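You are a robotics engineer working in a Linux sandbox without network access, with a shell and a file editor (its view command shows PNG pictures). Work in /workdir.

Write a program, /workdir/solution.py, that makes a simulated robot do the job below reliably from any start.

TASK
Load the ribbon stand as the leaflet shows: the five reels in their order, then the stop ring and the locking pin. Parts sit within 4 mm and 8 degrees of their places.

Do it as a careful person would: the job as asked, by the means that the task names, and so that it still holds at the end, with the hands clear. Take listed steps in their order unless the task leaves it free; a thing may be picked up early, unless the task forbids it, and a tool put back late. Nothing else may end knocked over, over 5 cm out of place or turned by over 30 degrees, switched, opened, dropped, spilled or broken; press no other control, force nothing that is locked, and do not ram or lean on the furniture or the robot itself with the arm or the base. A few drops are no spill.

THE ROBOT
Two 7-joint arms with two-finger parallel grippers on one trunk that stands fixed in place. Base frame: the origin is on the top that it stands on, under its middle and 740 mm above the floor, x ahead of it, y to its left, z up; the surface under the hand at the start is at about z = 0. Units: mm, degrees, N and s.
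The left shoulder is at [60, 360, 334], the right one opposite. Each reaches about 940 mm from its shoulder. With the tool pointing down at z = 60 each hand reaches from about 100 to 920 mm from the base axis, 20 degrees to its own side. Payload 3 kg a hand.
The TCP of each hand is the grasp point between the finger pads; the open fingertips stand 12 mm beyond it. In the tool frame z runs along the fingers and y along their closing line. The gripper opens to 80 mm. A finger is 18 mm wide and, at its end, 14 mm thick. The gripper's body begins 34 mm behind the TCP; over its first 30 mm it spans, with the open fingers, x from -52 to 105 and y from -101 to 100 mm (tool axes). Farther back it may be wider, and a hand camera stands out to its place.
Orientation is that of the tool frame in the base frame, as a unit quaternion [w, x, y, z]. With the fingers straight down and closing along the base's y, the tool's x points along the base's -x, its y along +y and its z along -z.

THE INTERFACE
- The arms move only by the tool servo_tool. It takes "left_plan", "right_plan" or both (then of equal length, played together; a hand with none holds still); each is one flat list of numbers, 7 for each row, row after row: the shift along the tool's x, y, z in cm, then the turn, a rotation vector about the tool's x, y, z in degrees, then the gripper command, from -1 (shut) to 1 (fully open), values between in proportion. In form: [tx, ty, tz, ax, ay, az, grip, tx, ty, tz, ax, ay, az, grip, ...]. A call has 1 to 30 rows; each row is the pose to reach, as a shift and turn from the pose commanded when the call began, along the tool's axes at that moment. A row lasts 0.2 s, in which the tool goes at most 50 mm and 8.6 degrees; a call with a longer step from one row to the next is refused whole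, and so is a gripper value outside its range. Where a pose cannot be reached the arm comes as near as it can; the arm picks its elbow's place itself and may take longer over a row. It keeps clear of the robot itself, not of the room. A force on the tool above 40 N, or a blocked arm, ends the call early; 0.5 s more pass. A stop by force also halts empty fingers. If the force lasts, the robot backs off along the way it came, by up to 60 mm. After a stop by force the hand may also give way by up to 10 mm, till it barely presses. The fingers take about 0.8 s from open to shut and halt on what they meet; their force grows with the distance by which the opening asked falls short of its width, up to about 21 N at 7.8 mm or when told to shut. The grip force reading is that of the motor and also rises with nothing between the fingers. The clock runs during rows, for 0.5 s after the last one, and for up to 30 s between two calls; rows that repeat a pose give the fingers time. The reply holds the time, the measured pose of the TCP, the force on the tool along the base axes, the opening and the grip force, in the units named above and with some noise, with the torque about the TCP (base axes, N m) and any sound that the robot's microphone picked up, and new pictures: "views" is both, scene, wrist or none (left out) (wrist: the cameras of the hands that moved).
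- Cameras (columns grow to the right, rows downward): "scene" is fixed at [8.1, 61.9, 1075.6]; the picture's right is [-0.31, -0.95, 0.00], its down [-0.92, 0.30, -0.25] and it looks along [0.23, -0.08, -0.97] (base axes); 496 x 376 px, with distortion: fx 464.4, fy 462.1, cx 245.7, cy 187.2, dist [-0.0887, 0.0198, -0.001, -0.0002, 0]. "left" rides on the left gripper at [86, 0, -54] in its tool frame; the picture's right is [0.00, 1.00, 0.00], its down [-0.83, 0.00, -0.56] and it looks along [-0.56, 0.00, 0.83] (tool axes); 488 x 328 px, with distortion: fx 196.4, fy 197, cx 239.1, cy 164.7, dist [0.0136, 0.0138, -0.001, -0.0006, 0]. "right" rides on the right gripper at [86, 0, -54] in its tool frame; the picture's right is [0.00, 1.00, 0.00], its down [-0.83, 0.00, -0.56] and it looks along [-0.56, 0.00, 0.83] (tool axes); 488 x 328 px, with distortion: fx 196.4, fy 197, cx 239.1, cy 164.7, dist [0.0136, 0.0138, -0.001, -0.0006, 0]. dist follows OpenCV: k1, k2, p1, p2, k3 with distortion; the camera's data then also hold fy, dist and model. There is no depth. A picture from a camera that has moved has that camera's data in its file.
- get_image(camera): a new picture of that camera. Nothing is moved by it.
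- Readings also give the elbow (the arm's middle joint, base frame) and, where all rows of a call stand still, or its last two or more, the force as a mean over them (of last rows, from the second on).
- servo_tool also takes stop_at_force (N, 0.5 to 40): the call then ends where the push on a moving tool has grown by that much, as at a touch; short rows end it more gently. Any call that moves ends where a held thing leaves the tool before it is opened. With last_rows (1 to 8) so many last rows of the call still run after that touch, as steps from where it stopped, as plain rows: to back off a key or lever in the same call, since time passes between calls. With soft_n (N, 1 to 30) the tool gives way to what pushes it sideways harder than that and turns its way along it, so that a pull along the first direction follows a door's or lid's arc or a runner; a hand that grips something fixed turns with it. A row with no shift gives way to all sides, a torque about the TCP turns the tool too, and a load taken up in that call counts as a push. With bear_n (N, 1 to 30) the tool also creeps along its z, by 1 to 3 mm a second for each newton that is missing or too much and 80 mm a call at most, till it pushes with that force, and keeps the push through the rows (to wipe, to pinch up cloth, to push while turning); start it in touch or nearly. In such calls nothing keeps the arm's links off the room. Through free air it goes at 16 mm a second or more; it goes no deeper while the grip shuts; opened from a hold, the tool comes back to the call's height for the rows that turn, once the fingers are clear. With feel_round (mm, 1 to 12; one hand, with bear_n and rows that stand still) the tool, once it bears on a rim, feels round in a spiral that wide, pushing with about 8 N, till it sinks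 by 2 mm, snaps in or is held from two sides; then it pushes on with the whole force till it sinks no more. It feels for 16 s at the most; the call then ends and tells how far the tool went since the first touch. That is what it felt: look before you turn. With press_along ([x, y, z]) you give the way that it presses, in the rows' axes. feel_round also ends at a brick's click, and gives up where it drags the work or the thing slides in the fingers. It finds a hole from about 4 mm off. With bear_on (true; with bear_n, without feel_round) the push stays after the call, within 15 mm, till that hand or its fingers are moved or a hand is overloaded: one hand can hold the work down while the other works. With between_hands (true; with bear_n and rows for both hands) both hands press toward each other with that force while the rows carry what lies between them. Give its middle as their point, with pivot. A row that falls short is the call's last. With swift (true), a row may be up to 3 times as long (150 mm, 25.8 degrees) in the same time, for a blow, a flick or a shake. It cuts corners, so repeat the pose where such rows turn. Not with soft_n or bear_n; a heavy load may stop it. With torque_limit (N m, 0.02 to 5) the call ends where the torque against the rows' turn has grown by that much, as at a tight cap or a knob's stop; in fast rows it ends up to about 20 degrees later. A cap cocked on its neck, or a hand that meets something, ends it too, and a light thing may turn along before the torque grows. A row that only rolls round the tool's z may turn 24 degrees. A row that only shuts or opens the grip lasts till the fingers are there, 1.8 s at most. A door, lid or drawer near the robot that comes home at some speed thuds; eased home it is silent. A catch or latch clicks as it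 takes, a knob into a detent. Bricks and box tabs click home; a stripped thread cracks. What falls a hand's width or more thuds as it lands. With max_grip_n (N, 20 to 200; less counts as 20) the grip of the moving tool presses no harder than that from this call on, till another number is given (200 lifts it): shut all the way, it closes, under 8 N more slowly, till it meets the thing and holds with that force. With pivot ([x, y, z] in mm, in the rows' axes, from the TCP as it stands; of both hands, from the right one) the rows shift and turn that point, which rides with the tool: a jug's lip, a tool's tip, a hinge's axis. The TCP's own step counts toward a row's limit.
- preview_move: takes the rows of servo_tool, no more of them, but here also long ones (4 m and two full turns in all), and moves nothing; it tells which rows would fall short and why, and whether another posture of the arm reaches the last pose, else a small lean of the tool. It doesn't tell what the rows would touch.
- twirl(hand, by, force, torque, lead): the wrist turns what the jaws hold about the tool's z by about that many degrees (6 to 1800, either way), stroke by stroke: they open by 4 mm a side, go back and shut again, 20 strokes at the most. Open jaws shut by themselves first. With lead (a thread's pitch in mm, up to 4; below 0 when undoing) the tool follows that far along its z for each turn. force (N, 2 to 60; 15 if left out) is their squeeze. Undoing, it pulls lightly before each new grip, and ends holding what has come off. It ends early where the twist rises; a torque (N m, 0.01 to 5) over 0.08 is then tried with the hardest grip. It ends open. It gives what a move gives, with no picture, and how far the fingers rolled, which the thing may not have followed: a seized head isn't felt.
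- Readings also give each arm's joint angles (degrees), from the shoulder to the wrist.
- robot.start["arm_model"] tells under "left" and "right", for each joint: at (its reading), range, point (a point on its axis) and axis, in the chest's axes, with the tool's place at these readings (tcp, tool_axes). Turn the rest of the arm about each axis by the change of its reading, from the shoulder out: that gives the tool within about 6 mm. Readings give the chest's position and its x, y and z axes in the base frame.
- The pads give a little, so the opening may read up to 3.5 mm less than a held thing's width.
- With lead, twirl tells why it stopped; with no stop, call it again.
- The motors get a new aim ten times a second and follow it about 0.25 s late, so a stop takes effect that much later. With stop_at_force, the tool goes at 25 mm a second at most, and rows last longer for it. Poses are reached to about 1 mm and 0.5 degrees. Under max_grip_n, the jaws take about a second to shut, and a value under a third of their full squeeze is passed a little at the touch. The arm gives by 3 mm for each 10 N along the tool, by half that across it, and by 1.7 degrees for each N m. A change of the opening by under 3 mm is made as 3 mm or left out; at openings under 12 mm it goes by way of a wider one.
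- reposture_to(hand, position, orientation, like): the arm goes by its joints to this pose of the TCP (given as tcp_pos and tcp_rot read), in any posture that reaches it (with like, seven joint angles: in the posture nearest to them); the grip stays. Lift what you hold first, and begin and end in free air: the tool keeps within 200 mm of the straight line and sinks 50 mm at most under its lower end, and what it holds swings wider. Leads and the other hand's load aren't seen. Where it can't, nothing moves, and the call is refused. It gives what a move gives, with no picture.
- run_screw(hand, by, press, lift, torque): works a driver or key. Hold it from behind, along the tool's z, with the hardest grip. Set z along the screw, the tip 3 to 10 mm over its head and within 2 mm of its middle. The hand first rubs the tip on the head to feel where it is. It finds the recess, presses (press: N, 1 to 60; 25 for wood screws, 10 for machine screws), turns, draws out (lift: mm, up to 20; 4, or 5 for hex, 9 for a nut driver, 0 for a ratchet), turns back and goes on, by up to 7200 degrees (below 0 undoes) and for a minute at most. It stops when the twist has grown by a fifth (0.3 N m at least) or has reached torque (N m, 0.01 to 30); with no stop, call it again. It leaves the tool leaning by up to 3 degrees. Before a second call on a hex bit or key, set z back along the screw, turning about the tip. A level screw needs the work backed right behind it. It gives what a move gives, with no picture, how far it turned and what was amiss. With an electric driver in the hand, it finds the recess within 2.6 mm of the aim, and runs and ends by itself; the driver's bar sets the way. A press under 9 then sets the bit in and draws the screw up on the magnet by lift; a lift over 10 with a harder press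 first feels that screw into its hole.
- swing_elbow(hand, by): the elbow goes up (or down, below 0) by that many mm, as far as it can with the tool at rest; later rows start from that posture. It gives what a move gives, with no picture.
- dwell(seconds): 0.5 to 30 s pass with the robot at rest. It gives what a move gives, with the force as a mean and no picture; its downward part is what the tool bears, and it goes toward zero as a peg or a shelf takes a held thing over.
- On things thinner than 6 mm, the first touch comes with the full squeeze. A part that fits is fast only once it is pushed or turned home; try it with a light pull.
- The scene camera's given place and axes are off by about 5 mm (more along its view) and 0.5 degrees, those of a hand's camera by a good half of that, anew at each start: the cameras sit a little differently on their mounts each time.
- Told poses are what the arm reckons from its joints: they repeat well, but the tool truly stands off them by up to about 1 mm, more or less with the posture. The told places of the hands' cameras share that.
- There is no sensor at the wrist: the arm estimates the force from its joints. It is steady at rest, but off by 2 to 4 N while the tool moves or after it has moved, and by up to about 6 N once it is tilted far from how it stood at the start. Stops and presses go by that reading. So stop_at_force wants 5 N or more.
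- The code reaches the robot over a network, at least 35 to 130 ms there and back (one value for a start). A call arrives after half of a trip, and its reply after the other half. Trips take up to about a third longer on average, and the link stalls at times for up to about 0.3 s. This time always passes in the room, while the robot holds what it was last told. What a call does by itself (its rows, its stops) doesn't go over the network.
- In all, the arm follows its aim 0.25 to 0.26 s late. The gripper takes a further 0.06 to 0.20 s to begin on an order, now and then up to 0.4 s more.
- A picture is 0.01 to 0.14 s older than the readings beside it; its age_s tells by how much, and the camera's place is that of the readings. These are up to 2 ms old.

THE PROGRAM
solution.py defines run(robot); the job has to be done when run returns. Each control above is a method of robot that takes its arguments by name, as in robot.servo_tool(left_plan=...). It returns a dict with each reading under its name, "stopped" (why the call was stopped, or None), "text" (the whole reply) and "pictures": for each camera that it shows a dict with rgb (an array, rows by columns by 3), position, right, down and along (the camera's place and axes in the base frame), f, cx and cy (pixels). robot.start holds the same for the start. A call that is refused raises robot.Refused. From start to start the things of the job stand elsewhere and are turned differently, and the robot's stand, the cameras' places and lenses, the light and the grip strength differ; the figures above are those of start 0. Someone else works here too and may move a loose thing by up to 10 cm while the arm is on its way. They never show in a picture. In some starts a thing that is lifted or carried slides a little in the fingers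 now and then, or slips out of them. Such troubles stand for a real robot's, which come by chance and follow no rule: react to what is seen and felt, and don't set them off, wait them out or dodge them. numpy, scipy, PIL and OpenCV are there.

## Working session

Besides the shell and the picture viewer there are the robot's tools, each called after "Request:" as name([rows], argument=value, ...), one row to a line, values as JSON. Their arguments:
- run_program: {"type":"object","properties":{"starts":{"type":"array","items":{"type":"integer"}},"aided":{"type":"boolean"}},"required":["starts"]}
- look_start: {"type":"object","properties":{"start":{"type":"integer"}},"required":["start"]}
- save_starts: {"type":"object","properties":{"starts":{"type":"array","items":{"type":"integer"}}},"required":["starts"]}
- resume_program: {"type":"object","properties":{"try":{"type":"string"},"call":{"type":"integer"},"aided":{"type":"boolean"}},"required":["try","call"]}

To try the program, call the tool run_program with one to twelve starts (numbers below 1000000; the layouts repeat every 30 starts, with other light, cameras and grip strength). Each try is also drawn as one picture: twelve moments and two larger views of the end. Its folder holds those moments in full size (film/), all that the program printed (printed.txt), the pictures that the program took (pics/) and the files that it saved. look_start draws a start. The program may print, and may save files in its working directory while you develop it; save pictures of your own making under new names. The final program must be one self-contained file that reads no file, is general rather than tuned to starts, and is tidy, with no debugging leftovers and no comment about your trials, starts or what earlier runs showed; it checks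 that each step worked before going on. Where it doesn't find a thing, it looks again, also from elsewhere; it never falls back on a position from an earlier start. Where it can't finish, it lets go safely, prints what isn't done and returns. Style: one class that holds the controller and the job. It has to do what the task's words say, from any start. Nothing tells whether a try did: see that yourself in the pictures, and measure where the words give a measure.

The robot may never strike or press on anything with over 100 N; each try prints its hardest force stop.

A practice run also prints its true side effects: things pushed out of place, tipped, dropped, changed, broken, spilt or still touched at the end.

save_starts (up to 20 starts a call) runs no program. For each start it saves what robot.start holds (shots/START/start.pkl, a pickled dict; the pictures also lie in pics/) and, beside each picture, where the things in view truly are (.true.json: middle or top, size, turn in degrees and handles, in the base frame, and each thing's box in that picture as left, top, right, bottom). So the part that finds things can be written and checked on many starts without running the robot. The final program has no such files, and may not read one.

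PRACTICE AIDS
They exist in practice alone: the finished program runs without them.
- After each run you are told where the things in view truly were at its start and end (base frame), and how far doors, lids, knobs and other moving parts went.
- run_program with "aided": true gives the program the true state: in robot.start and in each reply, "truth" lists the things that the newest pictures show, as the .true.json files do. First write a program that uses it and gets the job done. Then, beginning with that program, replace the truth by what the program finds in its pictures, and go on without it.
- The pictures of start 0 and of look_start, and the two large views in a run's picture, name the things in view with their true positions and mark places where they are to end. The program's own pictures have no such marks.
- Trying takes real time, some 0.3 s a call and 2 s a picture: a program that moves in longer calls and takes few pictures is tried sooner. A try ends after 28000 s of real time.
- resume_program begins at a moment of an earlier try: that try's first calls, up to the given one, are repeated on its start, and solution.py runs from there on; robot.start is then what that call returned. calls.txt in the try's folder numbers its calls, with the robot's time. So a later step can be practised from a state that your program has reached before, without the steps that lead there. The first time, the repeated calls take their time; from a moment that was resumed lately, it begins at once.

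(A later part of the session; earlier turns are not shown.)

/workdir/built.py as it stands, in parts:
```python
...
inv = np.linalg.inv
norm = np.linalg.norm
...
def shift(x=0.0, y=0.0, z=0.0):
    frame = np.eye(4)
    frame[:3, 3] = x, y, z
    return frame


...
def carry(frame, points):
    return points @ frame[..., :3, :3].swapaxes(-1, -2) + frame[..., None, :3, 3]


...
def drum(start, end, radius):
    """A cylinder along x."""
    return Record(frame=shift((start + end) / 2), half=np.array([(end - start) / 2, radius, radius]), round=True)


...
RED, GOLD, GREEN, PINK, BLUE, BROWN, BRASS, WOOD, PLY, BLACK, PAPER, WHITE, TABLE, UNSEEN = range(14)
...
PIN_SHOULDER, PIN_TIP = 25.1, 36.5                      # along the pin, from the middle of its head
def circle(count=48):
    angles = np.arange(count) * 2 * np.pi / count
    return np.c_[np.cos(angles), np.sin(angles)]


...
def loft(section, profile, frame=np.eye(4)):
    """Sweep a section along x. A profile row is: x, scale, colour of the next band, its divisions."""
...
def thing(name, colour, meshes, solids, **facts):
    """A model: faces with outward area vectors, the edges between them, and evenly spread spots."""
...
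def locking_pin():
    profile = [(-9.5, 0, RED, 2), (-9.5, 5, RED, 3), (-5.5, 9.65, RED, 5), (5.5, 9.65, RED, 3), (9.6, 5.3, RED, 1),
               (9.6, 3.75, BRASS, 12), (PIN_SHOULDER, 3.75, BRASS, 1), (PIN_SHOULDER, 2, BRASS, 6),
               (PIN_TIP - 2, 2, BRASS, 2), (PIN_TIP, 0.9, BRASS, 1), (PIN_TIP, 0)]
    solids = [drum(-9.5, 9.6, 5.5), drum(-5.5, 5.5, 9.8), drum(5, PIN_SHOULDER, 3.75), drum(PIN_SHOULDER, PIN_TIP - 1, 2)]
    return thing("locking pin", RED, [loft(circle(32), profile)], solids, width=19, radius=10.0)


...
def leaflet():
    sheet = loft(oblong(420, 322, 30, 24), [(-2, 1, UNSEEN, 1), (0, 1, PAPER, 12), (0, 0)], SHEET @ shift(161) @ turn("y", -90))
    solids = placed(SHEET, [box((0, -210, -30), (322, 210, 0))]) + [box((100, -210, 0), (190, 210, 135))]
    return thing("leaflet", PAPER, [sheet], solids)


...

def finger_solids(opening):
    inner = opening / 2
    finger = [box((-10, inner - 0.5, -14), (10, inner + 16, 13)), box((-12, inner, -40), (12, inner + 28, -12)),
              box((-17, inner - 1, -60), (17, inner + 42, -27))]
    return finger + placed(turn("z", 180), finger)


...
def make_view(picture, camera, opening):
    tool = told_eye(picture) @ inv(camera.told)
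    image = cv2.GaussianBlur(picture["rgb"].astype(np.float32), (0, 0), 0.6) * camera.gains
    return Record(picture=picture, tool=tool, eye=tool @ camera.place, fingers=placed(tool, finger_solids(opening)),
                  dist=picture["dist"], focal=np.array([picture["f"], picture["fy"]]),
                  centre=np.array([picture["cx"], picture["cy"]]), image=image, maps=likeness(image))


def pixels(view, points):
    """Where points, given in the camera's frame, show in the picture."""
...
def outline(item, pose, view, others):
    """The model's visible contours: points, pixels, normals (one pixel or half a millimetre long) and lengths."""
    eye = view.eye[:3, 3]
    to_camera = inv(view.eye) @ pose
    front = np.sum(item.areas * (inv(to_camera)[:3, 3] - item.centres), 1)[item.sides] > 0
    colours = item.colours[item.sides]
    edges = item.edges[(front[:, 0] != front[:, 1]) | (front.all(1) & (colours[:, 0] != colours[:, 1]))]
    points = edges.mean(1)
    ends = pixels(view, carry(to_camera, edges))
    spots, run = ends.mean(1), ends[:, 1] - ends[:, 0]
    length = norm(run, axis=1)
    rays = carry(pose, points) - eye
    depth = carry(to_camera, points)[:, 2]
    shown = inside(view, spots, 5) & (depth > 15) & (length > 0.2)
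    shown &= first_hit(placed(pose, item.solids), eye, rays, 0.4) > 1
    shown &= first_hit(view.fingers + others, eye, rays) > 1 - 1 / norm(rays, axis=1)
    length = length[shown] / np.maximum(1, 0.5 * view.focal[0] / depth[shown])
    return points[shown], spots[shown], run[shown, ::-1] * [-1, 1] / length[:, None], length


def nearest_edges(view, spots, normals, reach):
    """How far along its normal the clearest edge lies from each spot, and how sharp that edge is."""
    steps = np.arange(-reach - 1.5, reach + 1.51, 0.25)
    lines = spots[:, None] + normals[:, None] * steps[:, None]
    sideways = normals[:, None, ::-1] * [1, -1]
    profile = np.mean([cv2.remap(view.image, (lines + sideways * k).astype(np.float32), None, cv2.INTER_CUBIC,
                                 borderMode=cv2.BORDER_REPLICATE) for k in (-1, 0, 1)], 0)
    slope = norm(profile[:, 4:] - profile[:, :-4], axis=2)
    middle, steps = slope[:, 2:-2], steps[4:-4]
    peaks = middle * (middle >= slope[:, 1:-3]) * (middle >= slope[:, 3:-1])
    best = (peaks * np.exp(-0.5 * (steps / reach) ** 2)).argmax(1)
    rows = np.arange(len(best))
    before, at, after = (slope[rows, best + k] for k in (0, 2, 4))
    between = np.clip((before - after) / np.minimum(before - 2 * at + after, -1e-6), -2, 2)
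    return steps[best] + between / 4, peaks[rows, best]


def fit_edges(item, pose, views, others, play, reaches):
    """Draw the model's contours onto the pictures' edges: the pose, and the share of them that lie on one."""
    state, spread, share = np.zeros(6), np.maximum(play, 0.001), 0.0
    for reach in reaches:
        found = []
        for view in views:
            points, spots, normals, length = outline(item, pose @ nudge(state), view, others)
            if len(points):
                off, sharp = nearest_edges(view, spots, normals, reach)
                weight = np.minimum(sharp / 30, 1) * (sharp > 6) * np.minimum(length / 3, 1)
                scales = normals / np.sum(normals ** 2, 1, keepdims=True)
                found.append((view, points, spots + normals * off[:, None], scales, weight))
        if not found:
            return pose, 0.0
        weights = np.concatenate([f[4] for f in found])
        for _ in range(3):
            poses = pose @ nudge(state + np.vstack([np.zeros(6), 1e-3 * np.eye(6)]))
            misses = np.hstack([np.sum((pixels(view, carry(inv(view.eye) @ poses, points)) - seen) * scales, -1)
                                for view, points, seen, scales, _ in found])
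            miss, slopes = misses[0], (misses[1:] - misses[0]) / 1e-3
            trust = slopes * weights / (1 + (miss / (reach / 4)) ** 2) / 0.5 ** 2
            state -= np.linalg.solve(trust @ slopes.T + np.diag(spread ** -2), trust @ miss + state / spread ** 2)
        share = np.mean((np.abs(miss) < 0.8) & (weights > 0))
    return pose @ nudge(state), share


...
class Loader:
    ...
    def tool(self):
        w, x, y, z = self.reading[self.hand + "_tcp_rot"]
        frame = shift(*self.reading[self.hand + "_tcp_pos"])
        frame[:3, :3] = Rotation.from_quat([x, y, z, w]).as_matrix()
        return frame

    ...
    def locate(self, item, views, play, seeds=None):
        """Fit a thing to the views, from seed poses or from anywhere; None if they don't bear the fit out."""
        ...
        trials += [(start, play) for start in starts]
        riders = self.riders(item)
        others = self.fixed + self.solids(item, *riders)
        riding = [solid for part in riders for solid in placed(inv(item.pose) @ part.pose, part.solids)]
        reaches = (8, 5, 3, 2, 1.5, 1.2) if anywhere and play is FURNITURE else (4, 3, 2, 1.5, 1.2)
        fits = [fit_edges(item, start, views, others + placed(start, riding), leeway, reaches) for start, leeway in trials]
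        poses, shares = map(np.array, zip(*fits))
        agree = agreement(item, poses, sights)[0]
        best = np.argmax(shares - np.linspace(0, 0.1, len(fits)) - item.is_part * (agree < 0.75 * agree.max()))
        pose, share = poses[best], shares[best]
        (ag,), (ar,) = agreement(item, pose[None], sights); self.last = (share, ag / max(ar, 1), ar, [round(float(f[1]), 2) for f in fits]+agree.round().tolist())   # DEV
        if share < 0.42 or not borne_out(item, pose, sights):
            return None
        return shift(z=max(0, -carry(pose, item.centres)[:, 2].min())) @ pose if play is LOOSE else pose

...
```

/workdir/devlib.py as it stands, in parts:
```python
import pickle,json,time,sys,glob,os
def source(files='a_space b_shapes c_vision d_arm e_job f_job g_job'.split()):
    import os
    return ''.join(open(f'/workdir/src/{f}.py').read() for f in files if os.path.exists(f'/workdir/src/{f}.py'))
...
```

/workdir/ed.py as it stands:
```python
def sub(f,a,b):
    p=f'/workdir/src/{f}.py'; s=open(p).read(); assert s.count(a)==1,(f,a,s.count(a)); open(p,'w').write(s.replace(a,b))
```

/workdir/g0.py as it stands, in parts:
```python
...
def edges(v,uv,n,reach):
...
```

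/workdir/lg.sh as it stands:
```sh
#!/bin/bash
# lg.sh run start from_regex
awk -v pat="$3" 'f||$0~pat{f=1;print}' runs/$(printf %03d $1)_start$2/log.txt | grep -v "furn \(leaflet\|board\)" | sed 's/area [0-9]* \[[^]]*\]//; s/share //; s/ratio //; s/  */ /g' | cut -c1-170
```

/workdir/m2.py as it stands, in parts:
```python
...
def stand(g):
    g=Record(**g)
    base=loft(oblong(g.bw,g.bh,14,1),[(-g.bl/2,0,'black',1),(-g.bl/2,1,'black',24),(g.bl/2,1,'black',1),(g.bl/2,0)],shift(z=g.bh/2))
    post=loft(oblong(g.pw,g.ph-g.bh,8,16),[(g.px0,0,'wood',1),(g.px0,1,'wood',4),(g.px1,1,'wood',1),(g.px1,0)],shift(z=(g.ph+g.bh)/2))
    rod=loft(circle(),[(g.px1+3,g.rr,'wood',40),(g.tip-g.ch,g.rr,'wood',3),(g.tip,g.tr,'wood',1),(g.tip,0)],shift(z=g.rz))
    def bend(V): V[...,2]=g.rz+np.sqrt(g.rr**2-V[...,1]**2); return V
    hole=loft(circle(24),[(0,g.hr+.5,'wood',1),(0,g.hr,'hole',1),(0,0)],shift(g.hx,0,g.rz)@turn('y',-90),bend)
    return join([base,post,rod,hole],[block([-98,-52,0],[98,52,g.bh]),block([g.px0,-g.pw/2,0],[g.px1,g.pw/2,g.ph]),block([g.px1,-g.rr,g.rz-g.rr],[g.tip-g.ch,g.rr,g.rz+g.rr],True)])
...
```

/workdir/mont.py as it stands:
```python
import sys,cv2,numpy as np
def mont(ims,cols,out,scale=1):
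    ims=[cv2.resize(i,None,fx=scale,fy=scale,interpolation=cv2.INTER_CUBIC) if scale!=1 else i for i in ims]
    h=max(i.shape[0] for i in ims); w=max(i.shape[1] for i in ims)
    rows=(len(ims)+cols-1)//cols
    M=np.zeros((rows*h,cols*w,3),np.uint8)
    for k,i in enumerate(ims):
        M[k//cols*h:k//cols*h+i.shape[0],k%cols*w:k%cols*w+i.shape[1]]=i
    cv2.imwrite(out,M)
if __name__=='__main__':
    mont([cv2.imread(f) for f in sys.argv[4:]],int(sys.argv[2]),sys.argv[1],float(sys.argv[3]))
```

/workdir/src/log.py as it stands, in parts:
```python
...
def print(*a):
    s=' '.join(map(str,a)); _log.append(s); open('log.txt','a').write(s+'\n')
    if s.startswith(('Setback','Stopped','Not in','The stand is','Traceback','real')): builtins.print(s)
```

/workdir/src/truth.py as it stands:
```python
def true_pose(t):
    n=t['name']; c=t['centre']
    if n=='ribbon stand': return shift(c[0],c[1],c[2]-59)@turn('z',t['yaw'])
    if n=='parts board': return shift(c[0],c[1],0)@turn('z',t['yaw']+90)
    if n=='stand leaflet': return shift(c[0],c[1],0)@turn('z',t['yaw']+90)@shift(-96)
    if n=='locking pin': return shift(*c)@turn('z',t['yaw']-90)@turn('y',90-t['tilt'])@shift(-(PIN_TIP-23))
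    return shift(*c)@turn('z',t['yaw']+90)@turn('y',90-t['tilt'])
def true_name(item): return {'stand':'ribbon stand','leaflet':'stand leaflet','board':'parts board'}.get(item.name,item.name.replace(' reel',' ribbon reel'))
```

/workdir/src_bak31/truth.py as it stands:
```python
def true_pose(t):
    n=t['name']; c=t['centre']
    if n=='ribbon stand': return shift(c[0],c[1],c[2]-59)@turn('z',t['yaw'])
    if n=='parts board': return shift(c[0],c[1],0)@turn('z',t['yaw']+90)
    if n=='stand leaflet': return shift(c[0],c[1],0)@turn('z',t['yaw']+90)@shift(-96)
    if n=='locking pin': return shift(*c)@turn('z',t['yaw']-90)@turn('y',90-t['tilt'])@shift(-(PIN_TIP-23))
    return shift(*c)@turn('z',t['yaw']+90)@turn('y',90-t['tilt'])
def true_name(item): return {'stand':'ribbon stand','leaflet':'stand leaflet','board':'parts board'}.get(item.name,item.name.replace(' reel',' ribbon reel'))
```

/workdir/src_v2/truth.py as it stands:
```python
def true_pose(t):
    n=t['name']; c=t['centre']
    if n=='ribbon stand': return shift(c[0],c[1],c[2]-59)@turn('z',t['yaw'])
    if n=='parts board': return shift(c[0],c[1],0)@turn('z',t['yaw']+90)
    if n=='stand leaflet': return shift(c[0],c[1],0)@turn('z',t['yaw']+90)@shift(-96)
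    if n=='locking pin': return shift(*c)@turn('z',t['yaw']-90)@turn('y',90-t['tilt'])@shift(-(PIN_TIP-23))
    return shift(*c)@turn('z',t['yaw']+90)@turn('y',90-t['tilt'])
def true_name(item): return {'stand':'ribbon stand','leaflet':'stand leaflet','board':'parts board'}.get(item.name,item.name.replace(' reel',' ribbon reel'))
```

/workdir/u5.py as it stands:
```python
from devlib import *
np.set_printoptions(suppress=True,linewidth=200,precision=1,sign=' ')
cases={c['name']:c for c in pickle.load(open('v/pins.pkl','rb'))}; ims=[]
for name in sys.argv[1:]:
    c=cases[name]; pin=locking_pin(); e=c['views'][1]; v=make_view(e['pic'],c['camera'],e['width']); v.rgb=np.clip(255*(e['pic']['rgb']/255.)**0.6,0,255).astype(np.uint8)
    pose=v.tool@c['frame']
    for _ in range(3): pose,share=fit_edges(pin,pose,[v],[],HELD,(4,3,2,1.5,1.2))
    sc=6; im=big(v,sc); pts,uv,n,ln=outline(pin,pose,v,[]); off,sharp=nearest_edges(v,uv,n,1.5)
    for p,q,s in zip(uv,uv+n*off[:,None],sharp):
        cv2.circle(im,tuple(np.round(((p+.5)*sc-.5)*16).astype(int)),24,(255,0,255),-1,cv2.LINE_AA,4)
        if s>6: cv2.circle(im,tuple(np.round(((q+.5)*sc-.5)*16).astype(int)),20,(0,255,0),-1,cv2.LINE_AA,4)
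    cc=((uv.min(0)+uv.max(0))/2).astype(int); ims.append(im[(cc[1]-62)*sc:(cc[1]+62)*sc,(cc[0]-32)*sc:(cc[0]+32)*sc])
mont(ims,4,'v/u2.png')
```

View /workdir/v/u2.png

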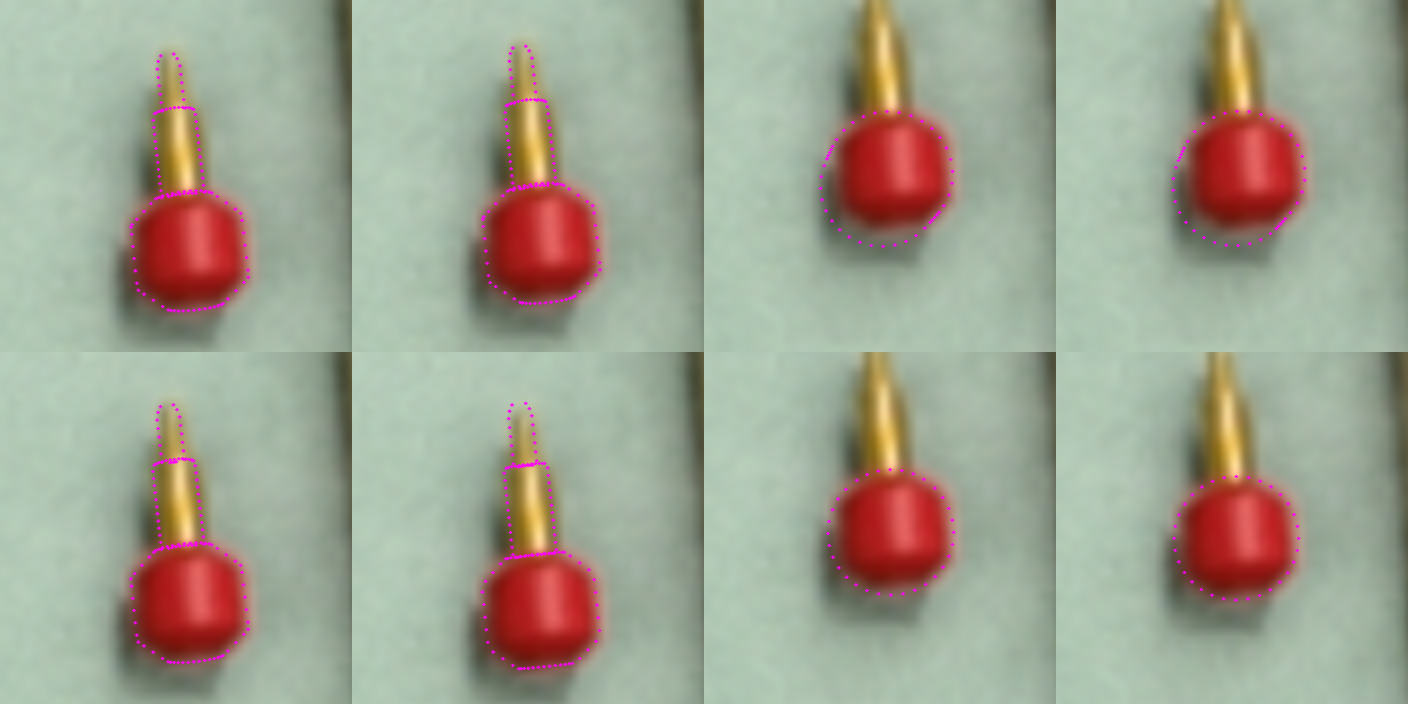

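```bash
cd /workdir && python3 - <<'E'
from ed import sub
sub('c_vision','''    """The model's visible contours: points, pixels, normals (one pixel or half a millimetre long) and lengths."""
''','''    """The model's visible contours: points, pixels, normals, lengths, and the colour that lies behind each normal.

    A normal is one pixel or half a millimetre long, whichever is more.
    """
''')
sub('c_vision','''    edges = item.edges[(front[:, 0] != front[:, 1]) | (front.all(1) & (colours[:, 0] != colours[:, 1]))]
    points = edges.mean(1)
    ends = pixels(view, carry(to_camera, edges))
    spots, run = ends.mean(1), ends[:, 1] - ends[:, 0]
    length = norm(run, axis=1)
''','''    chosen = np.flatnonzero((front[:, 0] != front[:, 1]) | (front.all(1) & (colours[:, 0] != colours[:, 1])))
    faces = item.sides[chosen, np.where(front, colours, 99)[chosen].argmin(1)]
    points = item.edges[chosen].mean(1)
    ends = pixels(view, carry(to_camera, item.edges[chosen]))
    spots, normals = ends.mean(1), (ends[:, 1] - ends[:, 0])[:, ::-1] * [-1, 1]
    normals[np.sum(normals * (pixels(view, carry(to_camera, item.centres[faces])) - spots), 1) > 0] *= -1
    length = norm(normals, axis=1)
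''')
sub('c_vision','''    return points[shown], spots[shown], run[shown, ::-1] * [-1, 1] / length[:, None], length
''','''    return points[shown], spots[shown], normals[shown] / length[:, None], length, item.colours[faces[shown]]
''')
sub('c_vision','''def nearest_edges(view, spots, normals, reach):
    """How far along its normal the clearest edge lies from each spot, and how sharp that edge is."""
''','''def nearest_edges(view, spots, normals, colours, reach):
    """How far along its normal the likeliest edge lies from each spot, and how sharp that edge is."""
''')
sub('c_vision','''    best = (peaks * np.exp(-0.5 * (steps / reach) ** 2)).argmax(1)
''','''    columns, rows = np.moveaxis(np.clip(lines + 0.5, 0, np.array(view.image.shape[1::-1]) - 1).astype(int), -1, 0)
    own = view.maps[np.minimum(colours, BRASS)[:, None], rows, columns] * (colours[:, None] <= BRASS)
    fading = np.maximum(0, own[:, :-8] - own[:, 8:])
    best = (peaks * (FADE + fading) * np.exp(-0.5 * (steps / reach) ** 2)).argmax(1)
''')
sub('c_vision','''            points, spots, normals, length = outline(''','''            points, spots, normals, length, colours = outline(''')
sub('c_vision','''nearest_edges(view, spots, normals, reach)
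                weight''','''nearest_edges(view, spots, normals, colours, reach)
                weight''')
sub('c_vision','''def finger_solids(''','''FADE=0.2  # DEV
def finger_solids(''')
sub('f_job','''        best = np.argmax(shares - np.linspace(0, 0.1, len(fits)) - item.is_part * (agree < 0.75 * agree.max()))
''','''        unexplained = np.maximum(0, 0.93 - agree / max(1, agree.max())) * item.is_part
        best = np.argmax(shares - np.linspace(0, 0.1, len(fits)) - 2.5 * unexplained)
''')
E
sed -i 's/pts,uv,n,ln=outline/pts,uv,n,ln,col=outline/; s/nearest_edges(v,uv,n,1.5)/nearest_edges(v,uv,n,col,1.5)/' devlib.py u5.py
cat > u4.py <<'E'
from devlib import *
import devlib
np.set_printoptions(suppress=True,linewidth=200,precision=1,sign=' ')
cases=[c for c in pickle.load(open('v/pins.pkl','rb')) if c['name'] not in('027_start82','031_start96')]
def trial(verbose=False):
  A=[]
  for c in cases:
    if 'L' not in c:
        L=c['L']=Loader(Record(start=c['start'])); L.hand=c['hand']; L.cameras[L.hand]=c['camera']; L.bounds=c['bounds']; L.stand.pose=c['stand']; L.leaflet.pose=c['leaflet']
        for b,p in zip(L.boards,c['boards']): b.pose=p
        for e in c['views']: e['v']=make_view(e['pic'],c['camera'],e['width'])
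    L=c['L']; L.pin=devlib.locking_pin(); L.load=Record(part=L.pin,frame=c['frame'],width=17); E=[];P0=[];sh=[]; TL=[]
    for e in c['views']:
        v=e['v']; t=e['truth']['locking pin']
        def err(pose):
            d=(pose@shift(PIN_TIP-23))[:3,3]-t['centre']; ray=pose[:3,3]-v.eye[:3,3]; ray/=norm(ray); side=v.tool[:3,1]
            return np.array([d@ray,d@side,d@np.cross(ray,side)])
        P0.append(err(v.tool@c['frame']))
        slides=[shift(x,0,z) for x in (0,6,-6,12,-12) for z in (0,6,12,18,24,-6)]
        pose=L.locate(L.pin,[v],devlib.HELD,v.tool@slides@L.load.frame)
        if pose is not None: L.load.frame=inv(v.tool)@pose
        E.append(err(v.tool@L.load.frame)); sh.append(L.last[0]); TL.append(np.degrees(np.arccos(-(v.tool@L.load.frame)[2,0]))-t['tilt'])
    pitch=np.degrees(np.arcsin(c['frame'][2,0]))
    if verbose: print(c['name'][-12:],'pitch %3.0f'%pitch,'prior',np.mean(P0,0),'fit',np.array(E)[:,0],np.mean(E,0)[1:],'share %.2f'%np.mean(sh),'SLID'*c['slid'])
    A.append([pitch,np.mean(P0,0)[0],np.mean(E,0)[0],E[-1][0],np.mean(sh),TL[-1]])
  A=np.array(A)
  for sel in (A[:,0]>70,A[:,0]<=70): print('  ',sel.sum(),'mean',A[sel,1:].mean(0).round(2).tolist(),'std',A[sel,1:].std(0).round(2).tolist(),'range',A[sel,3].min().round(1),A[sel,3].max().round(1),flush=True)
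if __name__=='__main__':
  for f in (100,0.5,0.2,0.05):
    devlib.FADE=f; print(f); trial()
E
export OMP_NUM_THREADS=1 OPENBLAS_NUM_THREADS=1; time python3 u4.py
```

```text
100
   8 mean [-1.05, -1.84, -2.1, 0.91, 0.21] std [1.32, 1.81, 2.06, 0.03, 0.96] range -4.0 2.7
   43 mean [-0.97, -1.52, -1.54, 0.76, -0.9] std [1.38, 0.99, 1.0, 0.06, 1.14] range -3.6 0.9
0.5
   8 mean [-1.05, -1.86, -2.14, 0.9, 0.17] std [1.32, 1.68, 1.93, 0.04, 0.81] range -3.7 2.6
   43 mean [-0.97, -1.49, -1.49, 0.75, -0.79] std [1.38, 0.94, 1.0, 0.06, 1.26] range -3.4 1.3
0.2
   8 mean [-1.05, -1.92, -2.14, 0.9, 0.14] std [1.32, 1.54, 1.88, 0.05, 0.87] range -3.6 2.5
   43 mean [-0.97, -1.55, -1.57, 0.75, -0.64] std [1.38, 0.94, 0.96, 0.06, 2.0] range -3.4 0.9
0.05
   8 mean [-1.05, -2.11, -2.62, 0.9, 0.54] std [1.32, 1.06, 0.85, 0.05, 1.06] range -3.7 -1.3
   43 mean [-0.97, -1.48, -1.49, 0.75, -0.77] std [1.38, 0.92, 0.93, 0.06, 1.23] range -3.4 0.9
real	1m0.761s
user	0m56.846s
sys	0m3.904s
```

```bash
cd /workdir && cat > u7.py <<'E'
from u4 import *
import devlib
devlib.FADE=0.1
def maker(k=1,head=0,shank=0,tip=0,length=1):
    def locking_pin():
        profile = [(-9.5, 0, RED, 2), (-9.5, 5+head, RED, 3), (-5.5, 9.65+head, RED, 5), (5.5, 9.65+head, RED, 3), (9.6, 5.3+head, RED, 1),
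               (9.6, 3.75+shank, BRASS, 12), (PIN_SHOULDER, 3.75+shank, BRASS, 1), (PIN_SHOULDER, 2+tip, BRASS, 6),
               (PIN_TIP - 2, 2+tip, BRASS, 2), (PIN_TIP, 0.9+tip, BRASS, 1), (PIN_TIP, 0)]
        profile=[(p[0]*k*length,p[1]*k)+p[2:] for p in profile]
        solids = [drum(-9.5, 9.6, 5.5), drum(-5.5, 5.5, 9.8), drum(5, PIN_SHOULDER, 3.75), drum(PIN_SHOULDER, PIN_TIP - 1, 2)]
        return thing("locking pin", RED, [loft(circle(32), profile)], solids, width=19, radius=10.0)
    return locking_pin
for kw in (dict(),dict(k=1.015),dict(head=.3),dict(shank=.2),dict(tip=.2),dict(head=.3,shank=.2,tip=.1),dict(head=.5),dict(length=1.02)):
    devlib.locking_pin=maker(**kw); print(kw); trial()
E
export OMP_NUM_THREADS=1 OPENBLAS_NUM_THREADS=1; time python3 u7.py
```

```text
{}
   8 mean [-1.05, -2.07, -2.56, 0.9, 0.43] std [1.32, 1.16, 0.96, 0.05, 0.9] range -3.7 -0.7
   43 mean [-0.97, -1.5, -1.56, 0.75, -0.54] std [1.38, 0.96, 1.02, 0.05, 2.48] range -4.2 0.9
{'k': 1.015}
   8 mean [-1.05, -0.56, -0.83, 0.88, 0.23] std [1.32, 1.18, 1.36, 0.05, 0.75] range -2.1 2.3
   43 mean [-0.97, -0.04, 0.02, 0.76, -0.82] std [1.38, 1.0, 0.99, 0.06, 1.24] range -2.0 2.5
{'head': 0.3}
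   8 mean [-1.05, -0.48, -0.75, 0.88, 1.04] std [1.32, 1.28, 1.53, 0.03, 0.77] range -2.0 3.0
   43 mean [-0.97, -0.4, -0.26, 0.82, 0.12] std [1.38, 0.89, 0.8, 0.06, 1.63] range -2.0 1.9
{'shank': 0.2}
   8 mean [-1.05, -1.24, -1.42, 0.91, 0.24] std [1.32, 1.78, 2.08, 0.04, 0.81] range -3.2 3.5
   43 mean [-0.97, -0.55, -0.38, 0.8, 0.29] std [1.38, 0.82, 0.87, 0.05, 1.73] range -2.2 1.9
{'tip': 0.2}
   8 mean [-1.05, -1.94, -2.21, 0.87, 0.34] std [1.32, 1.41, 1.74, 0.06, 0.91] range -3.7 2.0
   43 mean [-0.97, -0.88, -0.99, 0.8, -0.64] std [1.38, 0.91, 0.94, 0.06, 1.5] range -3.0 1.2
{'head': 0.3, 'shank': 0.2, 'tip': 0.1}
   8 mean [-1.05, 0.01, -0.1, 0.9, 0.44] std [1.32, 1.49, 1.72, 0.02, 0.86] range -1.6 4.1
   43 mean [-0.97, 0.4, 0.57, 0.85, 0.39] std [1.38, 0.83, 0.89, 0.05, 1.84] range -1.5 3.0
{'head': 0.5}
   8 mean [-1.05, 0.53, 0.36, 0.87, 2.43] std [1.32, 1.17, 1.18, 0.03, 1.05] range -0.8 3.2
   43 mean [-0.97, 0.1, 0.22, 0.82, 0.54] std [1.38, 0.8, 0.79, 0.05, 1.83] range -1.8 2.3
{'length': 1.02}
   8 mean [-1.05, -1.09, -1.41, 0.89, 0.76] std [1.32, 0.83, 0.95, 0.04, 1.07] range -2.4 0.5
   43 mean [-0.97, -0.59, -0.55, 0.73, 0.16] std [1.38, 1.15, 1.2, 0.04, 2.01] range -2.6 2.2
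real	1m56.171s
user	1m49.289s
sys	0m6.791s
```

```bash
cd /workdir && python3 - <<'E'
from ed import sub
sub('b_shapes','''    profile = [(-9.5, 0, RED, 2), (-9.5, 5, RED, 3), (-5.5, 9.65, RED, 5), (5.5, 9.65, RED, 3), (9.6, 5.3, RED, 1),
               (9.6, 3.75, BRASS, 12), (PIN_SHOULDER, 3.75, BRASS, 1), (PIN_SHOULDER, 2, BRASS, 6),
               (PIN_TIP - 2, 2, BRASS, 2), (PIN_TIP, 0.9, BRASS, 1), (PIN_TIP, 0)]
    solids = [drum(-9.5, 9.6, 5.5), drum(-5.5, 5.5, 9.8), drum(5, PIN_SHOULDER, 3.75), drum(PIN_SHOULDER, PIN_TIP - 1, 2)]
''','''    profile = [(-9.5, 0, RED, 2), (-9.5, 5.25, RED, 3), (-5.5, 9.9, RED, 5), (5.5, 9.9, RED, 3), (9.6, 5.55, RED, 1),
               (9.6, 3.87, BRASS, 12), (PIN_SHOULDER, 3.87, BRASS, 1), (PIN_SHOULDER, 2.1, BRASS, 6),
               (PIN_TIP - 2, 2.1, BRASS, 2), (PIN_TIP, 1, BRASS, 1), (PIN_TIP, 0)]
    solids = [drum(-9.5, 9.6, 5.7), drum(-5.5, 5.5, 10), drum(5, PIN_SHOULDER, 3.9), drum(PIN_SHOULDER, PIN_TIP - 1, 2.1)]
''')
sub('c_vision','FADE=0.2  # DEV','FADE=0.1  # DEV')
E
sed -i "s/'share %.2f'%np.mean(sh),'SLID'/'share %.2f'%np.mean(sh),'tilt',np.array(TL),'SLID'/" u4.py
export OMP_NUM_THREADS=1 OPENBLAS_NUM_THREADS=1; python3 -c "
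from u4 import *
trial(True)"
```

```text
023_start33 pitch  45 prior [-1.6 -0.9 -1. ] fit [-1.2 -0.9 -0.9] [-1.  -0.2] share 0.84 tilt [ 0.2 -0.8  0.1] 
023_start37 pitch  40 prior [-2.3  0.8  0.4] fit [-0.4 -0.8 -0.5] [ 0.8 -0.4] share 0.86 tilt [-1.9 -0.7  0.3] 
023_start38 pitch  40 prior [ 1.  -1.1  0.3] fit [ 0.9  0.7  1.2] [-1.  -0.2] share 0.82 tilt [ 2.2  0.7 -0.5] 
023_start43 pitch  35 prior [-0.   0.7 -0.6] fit [-0.   0.1  0.2] [ 0.7 -0.1] share 0.86 tilt [ 1.6 -0.  -0. ] 
023_start44 pitch  45 prior [-1.9  0.2  1.9] fit [ 0.7  0.  -0.3] [ 0.2  0.7] share 0.86 tilt [ 0.7 -0.8  0. ] 
023_start47 pitch  40 prior [-0.5  0.2 -0.3] fit [ 0.7  1.1  0.9] [ 0.2 -0.6] share 0.87 tilt [ 2.4 -1.1 -1.2] 
023_start50 pitch  40 prior [-1.9 -0.7  1.5] fit [-0.3  0.3  0.3] [-0.8  0.1] share 0.93 tilt [ 1.3  1.4  1.1] SLID
023_start58 pitch  75 prior [ 0.3 -0.8 -0.2] fit [ 2.2  3.3  3.7] [-0.7 -0.6] share 0.85 tilt [ 1.2  0.6 -0.1] 
025_start60 pitch  30 prior [-1.4 -0.7  1.1] fit [ 0.   0.2  0.1] [-0.7 -0. ] share 0.94 tilt [ 1.9  1.6  1.9] 
025_start61 pitch  50 prior [-0.9 -0.3 -0.7] fit [-0.3 -1.9 -1. ] [-0.3 -0.4] share 0.91 tilt [ 2.5 -1.8 -2.7] 
025_start63 pitch  40 prior [-0.5  0.3 -0.5] fit [-0.7 -0.2 -0.4] [ 0.4 -0.3] share 0.79 tilt [ 1.7  2.2  0.2] 
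025_start64 pitch  45 prior [ 0.4  0.9 -1.4] fit [-0.4 -0.8  0.6] [ 1.1 -0.7] share 0.85 tilt [ 1.6  2.   2.8] 
025_start65 pitch  45 prior [ 0.7 -0.2  1.1] fit [ 0.4  0.6  0.4] [-0.3  0.4] share 0.84 tilt [-1.8 -0.7  0.3] 
025_start66 pitch  45 prior [-5.3 -0.2  0.5] fit [-2.2 -1.4 -1.7] [-0.2 -0.2] share 0.85 tilt [ 1.6  2.9 -0.9] 
025_start67 pitch  45 prior [-2.9  0.2 -0.5] fit [-2.4 -1.6 -0.9] [ 0.2 -0.1] share 0.93 tilt [-0.1  0.1 -1.2] 
025_start68 pitch  45 prior [ 0.  -0.9 -0. ] fit [ 0.7  0.1  0. ] [-1.  -0.3] share 0.85 tilt [ 1.1  0.2 -0.6] 
025_start69 pitch  30 prior [ 0.2  1.1  0.1] fit [ 0.7  0.8  0.7] [ 1.  -0.2] share 0.79 tilt [ 1.9 -0.  -0.3] 
025_start70 pitch  40 prior [-2.2  0.2 -0.1] fit [-1.8 -1.1 -0.1] [ 0.2 -0.2] share 0.82 tilt [ 1.6 -0.3 -1.3] 
025_start71 pitch  90 prior [ 1.6 -0.7 -0.6] fit [ 0.6 -0.1 -0.6] [-0.5 -0. ] share 0.86 tilt [-0.1  0.7  0.7] 
026_start62 pitch  90 prior [-2.5 -1.7 -0.3] fit [-1.6 -1.2 -2.1] [-1.3 -0.5] share 0.94 tilt [-0.6  1.2  0.4] 
026_start72 pitch  90 prior [-1.5  0.1 -0.8] fit [-0.6 -0.4 -0.6] [-0.2 -0.4] share 0.93 tilt [ 0.1  1.2  1.5] 
026_start74 pitch  45 prior [ 1.6 -0.5 -0.6] fit [-0.4  0.3  0.4] [-0.6 -0.1] share 0.88 tilt [ 0.3  0.2 -1.7] 
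026_start75 pitch  90 prior [-0.6  1.3 -0.3] fit [-0.5  0.  -0.4] [ 1.3  0.2] share 0.92 tilt [ 0.5 -0.3 -0.8] 
026_start76 pitch  40 prior [-0.7  0.8 -0.1] fit [-0.3  0.1  0.3] [ 0.6 -0.6] share 0.74 tilt [ 1.5 -0.5  0.4] 
026_start78 pitch  40 prior [-1.8 -0.5 -0.2] fit [ 2.1  2.2  2.6] [-0.5 -0.9] share 0.87 tilt [ 1.8 -1.3 -1.4] 
026_start79 pitch  45 prior [ 1.1 -0.2  0.8] fit [ 0.3  0.4  0.2] [-0.1  0.5] share 0.88 tilt [ 0.1 -0.2  0.3] 
026_start81 pitch  40 prior [-0.   0.6 -0.9] fit [ 0.2 -0.1  0.6] [ 0.6 -0.3] share 0.92 tilt [ 1.9 -1.2 -1.6] 
026_start82 pitch  35 prior [-2.2 -0.8 -0.2] fit [-1.1 -0.6 -0.2] [-0.8 -0.2] share 0.87 tilt [ 2.   1.1  0.9] 
026_start84 pitch  40 prior [-1.3 -0.7  0.3] fit [ 0.4  0.4 -0.4] [-0.5 -0.1] share 0.85 tilt [ 1.6 -1.  -0.8] 
026_start85 pitch  35 prior [-1.   0.3 -0.3] fit [ 0.3  0.3  0.2] [ 0.3 -0.7] share 0.85 tilt [ 1.6  0.8  1.1] 
026_start87 pitch  45 prior [-1.4 -0.1 -0.1] fit [-0.5 -0.2  0.1] [-0.2 -0.3] share 0.88 tilt [ 1.7  0.2 -2.5] 
027_start62 pitch  90 prior [-2.2 -0.7 -1.1] fit [-1.1 -1.6 -1.9] [-0.4 -0.5] share 0.91 tilt [-1.   0.7 -0.4] 
027_start73 pitch  30 prior [-3.9  0.1  0.5] fit [-1.3 -0.6 -0.3] [ 0.1 -0.4] share 0.81 tilt [ 1.   2.4  1.7] 
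027_start77 pitch  30 prior [ 0.5 -0.8 -0.1] fit [ 0.1  1.1  0.7] [-0.8  0.3] share 0.92 tilt [ 1.7  1.1  2. ] 
027_start80 pitch  40 prior [-0.3  0.6  0.9] fit [ 0.2 -0.7 -0.3] [ 0.6 -0.2] share 0.86 tilt [ 1.2 -0.8 -1.6] 
027_start83 pitch  90 prior [-1.7  1.2 -0. ] fit [-1.2 -2.  -1.9] [ 1.2 -0.1] share 0.94 tilt [ 0.2  0.7  0.2] 
027_start85 pitch  35 prior [-2.   0.4  0.1] fit [-0.2 -0.3  0. ] [ 0.3 -0.3] share 0.86 tilt [ 1.3  0.2  0.9] 
027_start86 pitch  40 prior [-1.1  1.1  1.1] fit [ 1.2  0.8  1.7] [ 1.1  0.1] share 0.83 tilt [ 2.6 -1.4 -0.6] 
027_start88 pitch  75 prior [-1.8  0.4 -0.4] fit [-1.4 -0.3 -0.2] [ 0.2 -0.5] share 0.88 tilt [-0.4  0.2  1.4] 
027_start90 pitch  35 prior [-2.6 -0.3  1.1] fit [ 0.2  0.  -0.1] [-0.  -0.4] share 0.90 tilt [ 0.9  1.7  0.7] 
027_start91 pitch  45 prior [ 0. -0. -1.] fit [-0.4 -0.4 -0. ] [-0.  -0.4] share 0.87 tilt [ 0.6  0.2 -2. ] 
031_start103 pitch  35 prior [-0.1  1.   0.4] fit [ 0.3 -0.4 -0.5] [ 0.9  0.1] share 0.81 tilt [ 2.9 -3.2 -3.7] 
031_start104 pitch  45 prior [-2.2 -0.6 -0.6] fit [-1.6 -1.5 -1.7] [-0.7 -0.2] share 0.77 tilt [ 1.   1.7  1.7] 
031_start107 pitch  35 prior [ 1.2  1.4  1.1] fit [ 1.4  0.8  0.9] [ 1.4 -0.7] share 0.83 tilt [ 2.5  1.1  1. ] 
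031_start109 pitch  45 prior [-2.3  0.3 -0.9] fit [-1.2 -1.5 -1.1] [ 0.3  0.2] share 0.79 tilt [ 0.3  1.2  1.6] 
031_start111 pitch  45 prior [-0.4  0.4  0.3] fit [ 0.9  0.6  0.3] [ 0.2 -0.1] share 0.86 tilt [ 1.3 -1.4 -1.2] 
031_start112 pitch  30 prior [-1.4 -0.7 -0.1] fit [-0.5  0.6  0.6] [-0.6 -0.3] share 0.77 tilt [ 1.6  1.2  0.2] 
031_start120 pitch  30 prior [-1.3  1.   1.6] fit [ 0.3  0.7  0.3] [ 0.8  0.4] share 0.89 tilt [ 1.2  1.3  1. ] 
031_start93 pitch  40 prior [-0.8 -0.3  2.7] fit [-1.8 -1.1 -0.8] [-0.4 -0.3] share 0.70 tilt [ 0.6  1.2  2. ] 
031_start94 pitch  45 prior [ 0.2  0.4 -0.2] fit [-0.1 -0.1 -0.5] [ 0.4 -0.2] share 0.90 tilt [-0.3 -0.1 -0.3] 
031_start97 pitch  40 prior [-0.3 -0.5  1. ] fit [ 1.7  1.3  2.3] [-0.6 -0. ] share 0.92 tilt [ 1.5  0.8  3.4] 
   8 mean [-1.05, -0.41, -0.49, 0.9, 0.37] std [1.32, 1.45, 1.74, 0.04, 0.76] range -2.1 3.7
   43 mean [-0.97, -0.03, 0.08, 0.85, -0.01] std [1.38, 0.85, 0.86, 0.05, 1.5] range -1.7 2.6
```

```bash
cd /workdir && ./lg.sh 31 112 "(drag|pick) locking" | grep -v "loose\* \(red\|gold\|green\|pink\|blue\|stop\)" | head -90
```

```text
[260] t466 pick locking pin right cost 9.2 key [160 20] open 37 tool z [-0.3 -3.4 -9.4]
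 [263] loose locking pin n1 0.77 0.90 d[-0.7 0.1 -2.2 -0.5 27.3 -2. ] ERR[-1.4 -3.3 -5.5] tilt 90.0/112
Setback: the locking pin has moved.
Setback: no grip can bring the locking pin to the stand.
[263] t483 survey
 [273] furn stand n3 0.86 0.62 d[-1.6 -1.5 1.2 -0.1 -0.1 0.1] ERR[-1.2 -0.9 1.2] yaw 0.2
 [273] loose* locking pin n3 0.89 0.54 ERR[-1.4 -1.4 1.6] tilt 114.5/112
[273] t528 pick locking pin right cost 10.0 key [160 20] open 37 tool z [-0.3 -3.4 -9.4]
 [279] loose locking pin n1 0.76 0.89 d[-0.3 -0. -1.3 -0.7 24.5 -3.4] ERR[-1.8 -3. -5.3] tilt 90.0/112
Setback: the locking pin has moved.
[279] t569 drag locking pin right cost 12.0 key [147.2 15. ] open 13 tool z [-1.4 -2.2 -9.7]
 [282] loose locking pin n1 0.83 0.89 d[-0.4 -0.1 0.4 -0. -0. -4.8] ERR[-3.1 -2.9 -4.9] tilt 90.0/112
 [284] loose locking pin n2 0.72 0.88 d[-1.3 1.1 1.6 -0. -0. -1.5] ERR[-2.5 -1.5 -3.3] tilt 90.0/112
 [286] loose locking pin n3 0.70 0.90 d[ -0.5 0.7 -0. 0. -11.8 1.9] ERR[-1.5 -0.6 -0.6] tilt 101.8/112
 [288] glide STOP left [-0.5 -0.4 -6.6] force [ 0. -1.2 2.7]
 [289] glide ok left [1.5 0.5 0.7] force [ 0. -2.4 0. ]
[291] t623 pick locking pin right cost 5.9 key [180 0] open 35 tool z [ 0. 0. -10.]
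 [297] loose locking pin n1 0.09 -0.57 REJECTED
 [297] loose locking pin n1 0.09 -0.57 REJECTED
 [297] loose* locking pin n1 0.91 0.86 ERR[-2.2 0.2 1.6] tilt 123.8/115
Setback: the locking pin has moved.
[297] t660 pick locking pin right cost 14.6 key [200 20] open 31 tool z [-1.1 -3.2 -9.4]
 [301] loose locking pin n1 0.84 0.93 d[ 0.3 0.4 -0.8 2.1 33.7 7. ] ERR[-2.5 -3.3 -6.5] tilt 90.0/115
Setback: the locking pin has moved.
Setback: no grip can bring the locking pin to the stand.
[301] t695 survey
 [307] furn stand n2 0.77 0.59 d[0.3 1.8 0.2 0. 0.2 0.1] ERR[-0.4 0.6 0.2] yaw 0.3
 [307] loose* locking pin n2 0.94 0.77 ERR[-1.9 1.3 1.4] tilt 120.6/115
[307] t735 pick locking pin right cost 15.0 key [200 20] open 31 tool z [-1.1 -3.2 -9.4]
 [312] loose locking pin n1 0.94 0.91 d[ 0.7 0.4 -0.1 0. -0.4 2.1] ERR[-1.5 0.3 1.7] tilt 121.0/115
 [314] loose locking pin n2 0.87 0.91 d[-0. 0.5 -1.2 -0. 3.2 0.7] ERR[-1.5 -0.9 -0. ] tilt 117.8/115
 [316] loose locking pin n3 0.76 0.88 d[-0.6 -0.3 0.3 0. 2.9 1.2] ERR[-1.3 -0.6 -0.7] tilt 114.9/115
[321] t790 set_down
 [326] glide STOP left [ 0.3 0.3 -8.5] force [ 0.2 -0.3 -0.9]
[326] t808 release
[330] t813 pick locking pin right cost 7.6 key [180 0] open 35 tool z [ -0. 0. -10.]
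 [333] loose locking pin n1 0.97 0.90 d[ 0.8 -2. -1.5 -0. 0.1 -4.1] ERR[ 1. 0.6 -0.4] tilt 90.0/90
 [335] loose locking pin n2 0.95 0.94 d[-0.1 0.3 0. 0. -0. 0.6] ERR[ 0.6 0.8 -0.4] tilt 90.0/90
 [337] loose locking pin n3 0.92 0.92 d[-0.3 0. 0. -0. -0.1 -0. ] ERR[ 0.4 0.6 -0.4] tilt 90.1/90
[342] t860 set_down
 [347] glide STOP left [ -0.1 -0.1 -11.1] force [ 0.2 0.9 -0.1]
[347] t877 release
[351] t882 pick locking pin left cost 8.8 key [30 0] open 36 tool z [-5. -0. -8.6]
 [357] loose locking pin n1 0.91 0.78 d[ 0.8 0.5 -0.1 -0. 0.2 -0.2] ERR[-1.3 -0.4 -0.4] tilt 90.0/90
 [359] loose locking pin n2 0.91 0.87 d[-0.3 -0.7 0. -0. 0. 0.3] ERR[-0.9 0.2 -0.4] tilt 90.0/90
 [361] loose locking pin n3 0.68 0.90 d[ 0.3 -0.3 1.9 -0. -0. 0. ] ERR[-1.2 0.5 1.5] tilt 90.0/90
[366] t907 insert_pin left cost 4.1
 [368] held locking pin n1 0.64 0.85 d[ 0.2 -0.1 -0.2 -0. -1.1 -0.2] ERR[ 1.7 0.1 -0.8] tilt 1.0/0
 [368] furn stand n1 0.76 0.65 d[ 0.9 -0.4 0.4 0. -0.3 -0.1] ERR[-0. 0.1 0.4] yaw 0.1
 [370] held locking pin n1 0.72 0.84 d[-0.2 -0. -0.9 -0. -3.2 0.1] ERR[ 0.9 0.8 -0.8] tilt 3.5/1
 [370] furn stand n2 0.76 0.67 d[ 0.1 0.2 0.4 0.1 -0.3 -0. ] ERR[0.1 0.2 0.4] yaw 0.1
 [372] held locking pin n1 0.74 0.83 d[ 0. -0.1 -0.1 -0. -2.5 0.2] ERR[ 1.9 0.3 -0.6] tilt 2.5/4
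 [372] furn stand n3 0.77 0.67 d[ 0. 0.1 0.3 0.1 -0.4 -0. ] ERR[0.1 0.3 0.3] yaw 0.1
 [374] glide STOP left [ -0.3 -0.3 -13.3] force [ 0.1 -4. 0.1]
 [377] glide STOP left [ 0.3 -0.3 -13.4] force [ 1. -3.9 0.2]
 [380] glide STOP left [ 0. 0.1 -13.2] force [ 1.4 -3.1 -1.3]
 [383] glide STOP left [ 0.3 0. -13.2] force [ 1.6 -3.5 -1.8]
 [386] glide STOP left [ -0.3 0.5 -13.4] force [ 1.1 -3.4 -0.8]
 [389] glide STOP left [ -0. 0.6 -13.4] force [ 0.4 -2.6 -0.9]
 [392] glide STOP left [ -1. 0.5 -13.3] force [ 0.6 -1.4 -0.5]
 [395] glide STOP left [ -0.7 0.3 -13.6] force [-1.2 -4.1 0.1]
 [398] glide STOP left [ 0.2 0. -13.6] force [-0.8 -1.7 -0.9]
Setback: the pin did not go into its hole.
[401] t955 insert_pin left cost 4.1
 [403] held locking pin n1 0.73 0.85 d[-0.3 0.1 -0.3 -0. 1. 0.1] ERR[ 1.2 -0.3 -0.2] tilt 0.8/6
 [403] furn stand n1 0.75 0.71 d[ 0.3 -0.5 0.2 0. -0.4 0.4] ERR[ 0.3 -0.1 0.2] yaw 0.4
 [405] held locking pin n1 0.70 0.84 d[ 0.1 0. 0.3 0. 0.2 -0.1] ERR[ 1.1 -0.3 -0.3] tilt 0.2/5
 [405] furn stand n2 0.79 0.69 d[-0.2 0.5 0.1 0.3 -0.3 -0.1] ERR[0.2 0.2 0.1] yaw 0.3
 [407] held locking pin n1 0.74 0.85 d[ 0.1 0. 0.1 -0. -0.1 -0.1] ERR[ 1.2 -0.4 -0.3] tilt 0.3/5
 [407] furn stand n3 0.76 0.69 d[ 0.1 -0.1 0.1 0.2 -0.3 -0.1] ERR[0.2 0.1 0.1] yaw 0.3
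 [409] glide STOP left [ 0.2 0.7 -13.9] force [-0.7 -1.9 -0.6]
 [412] glide STOP left [ -0.7 0.2 -13.8] force [ 1.2 -3.1 -1. ]
 [415] glide STOP left [ -0.3 0.1 -14. ] force [-0.1 -2.7 0. ]
 [418] glide STOP left [-0.2 0.2 -2.7] force [-0.6 -2.8 -0.5]
[418] t978 release
[422] t982 push_home locking pin
 [429] furn stand n1 0.88 0.56 d[-1.4 -1. 0.8 -0. 0.1 -0.1] ERR[-0.8 -0.4 0.8] yaw 0.2
 [429] rod locking pin n1 0.88 0.83 seat[ 1.1 0.3 -0.2 -0. -1.1 0.2] ERR[-0.3 -0. -1.1] tilt 1.0/0
[429] t994 clear_away
The stand is loaded.
real 1825 cpu 379 calls 431 pics 77
```

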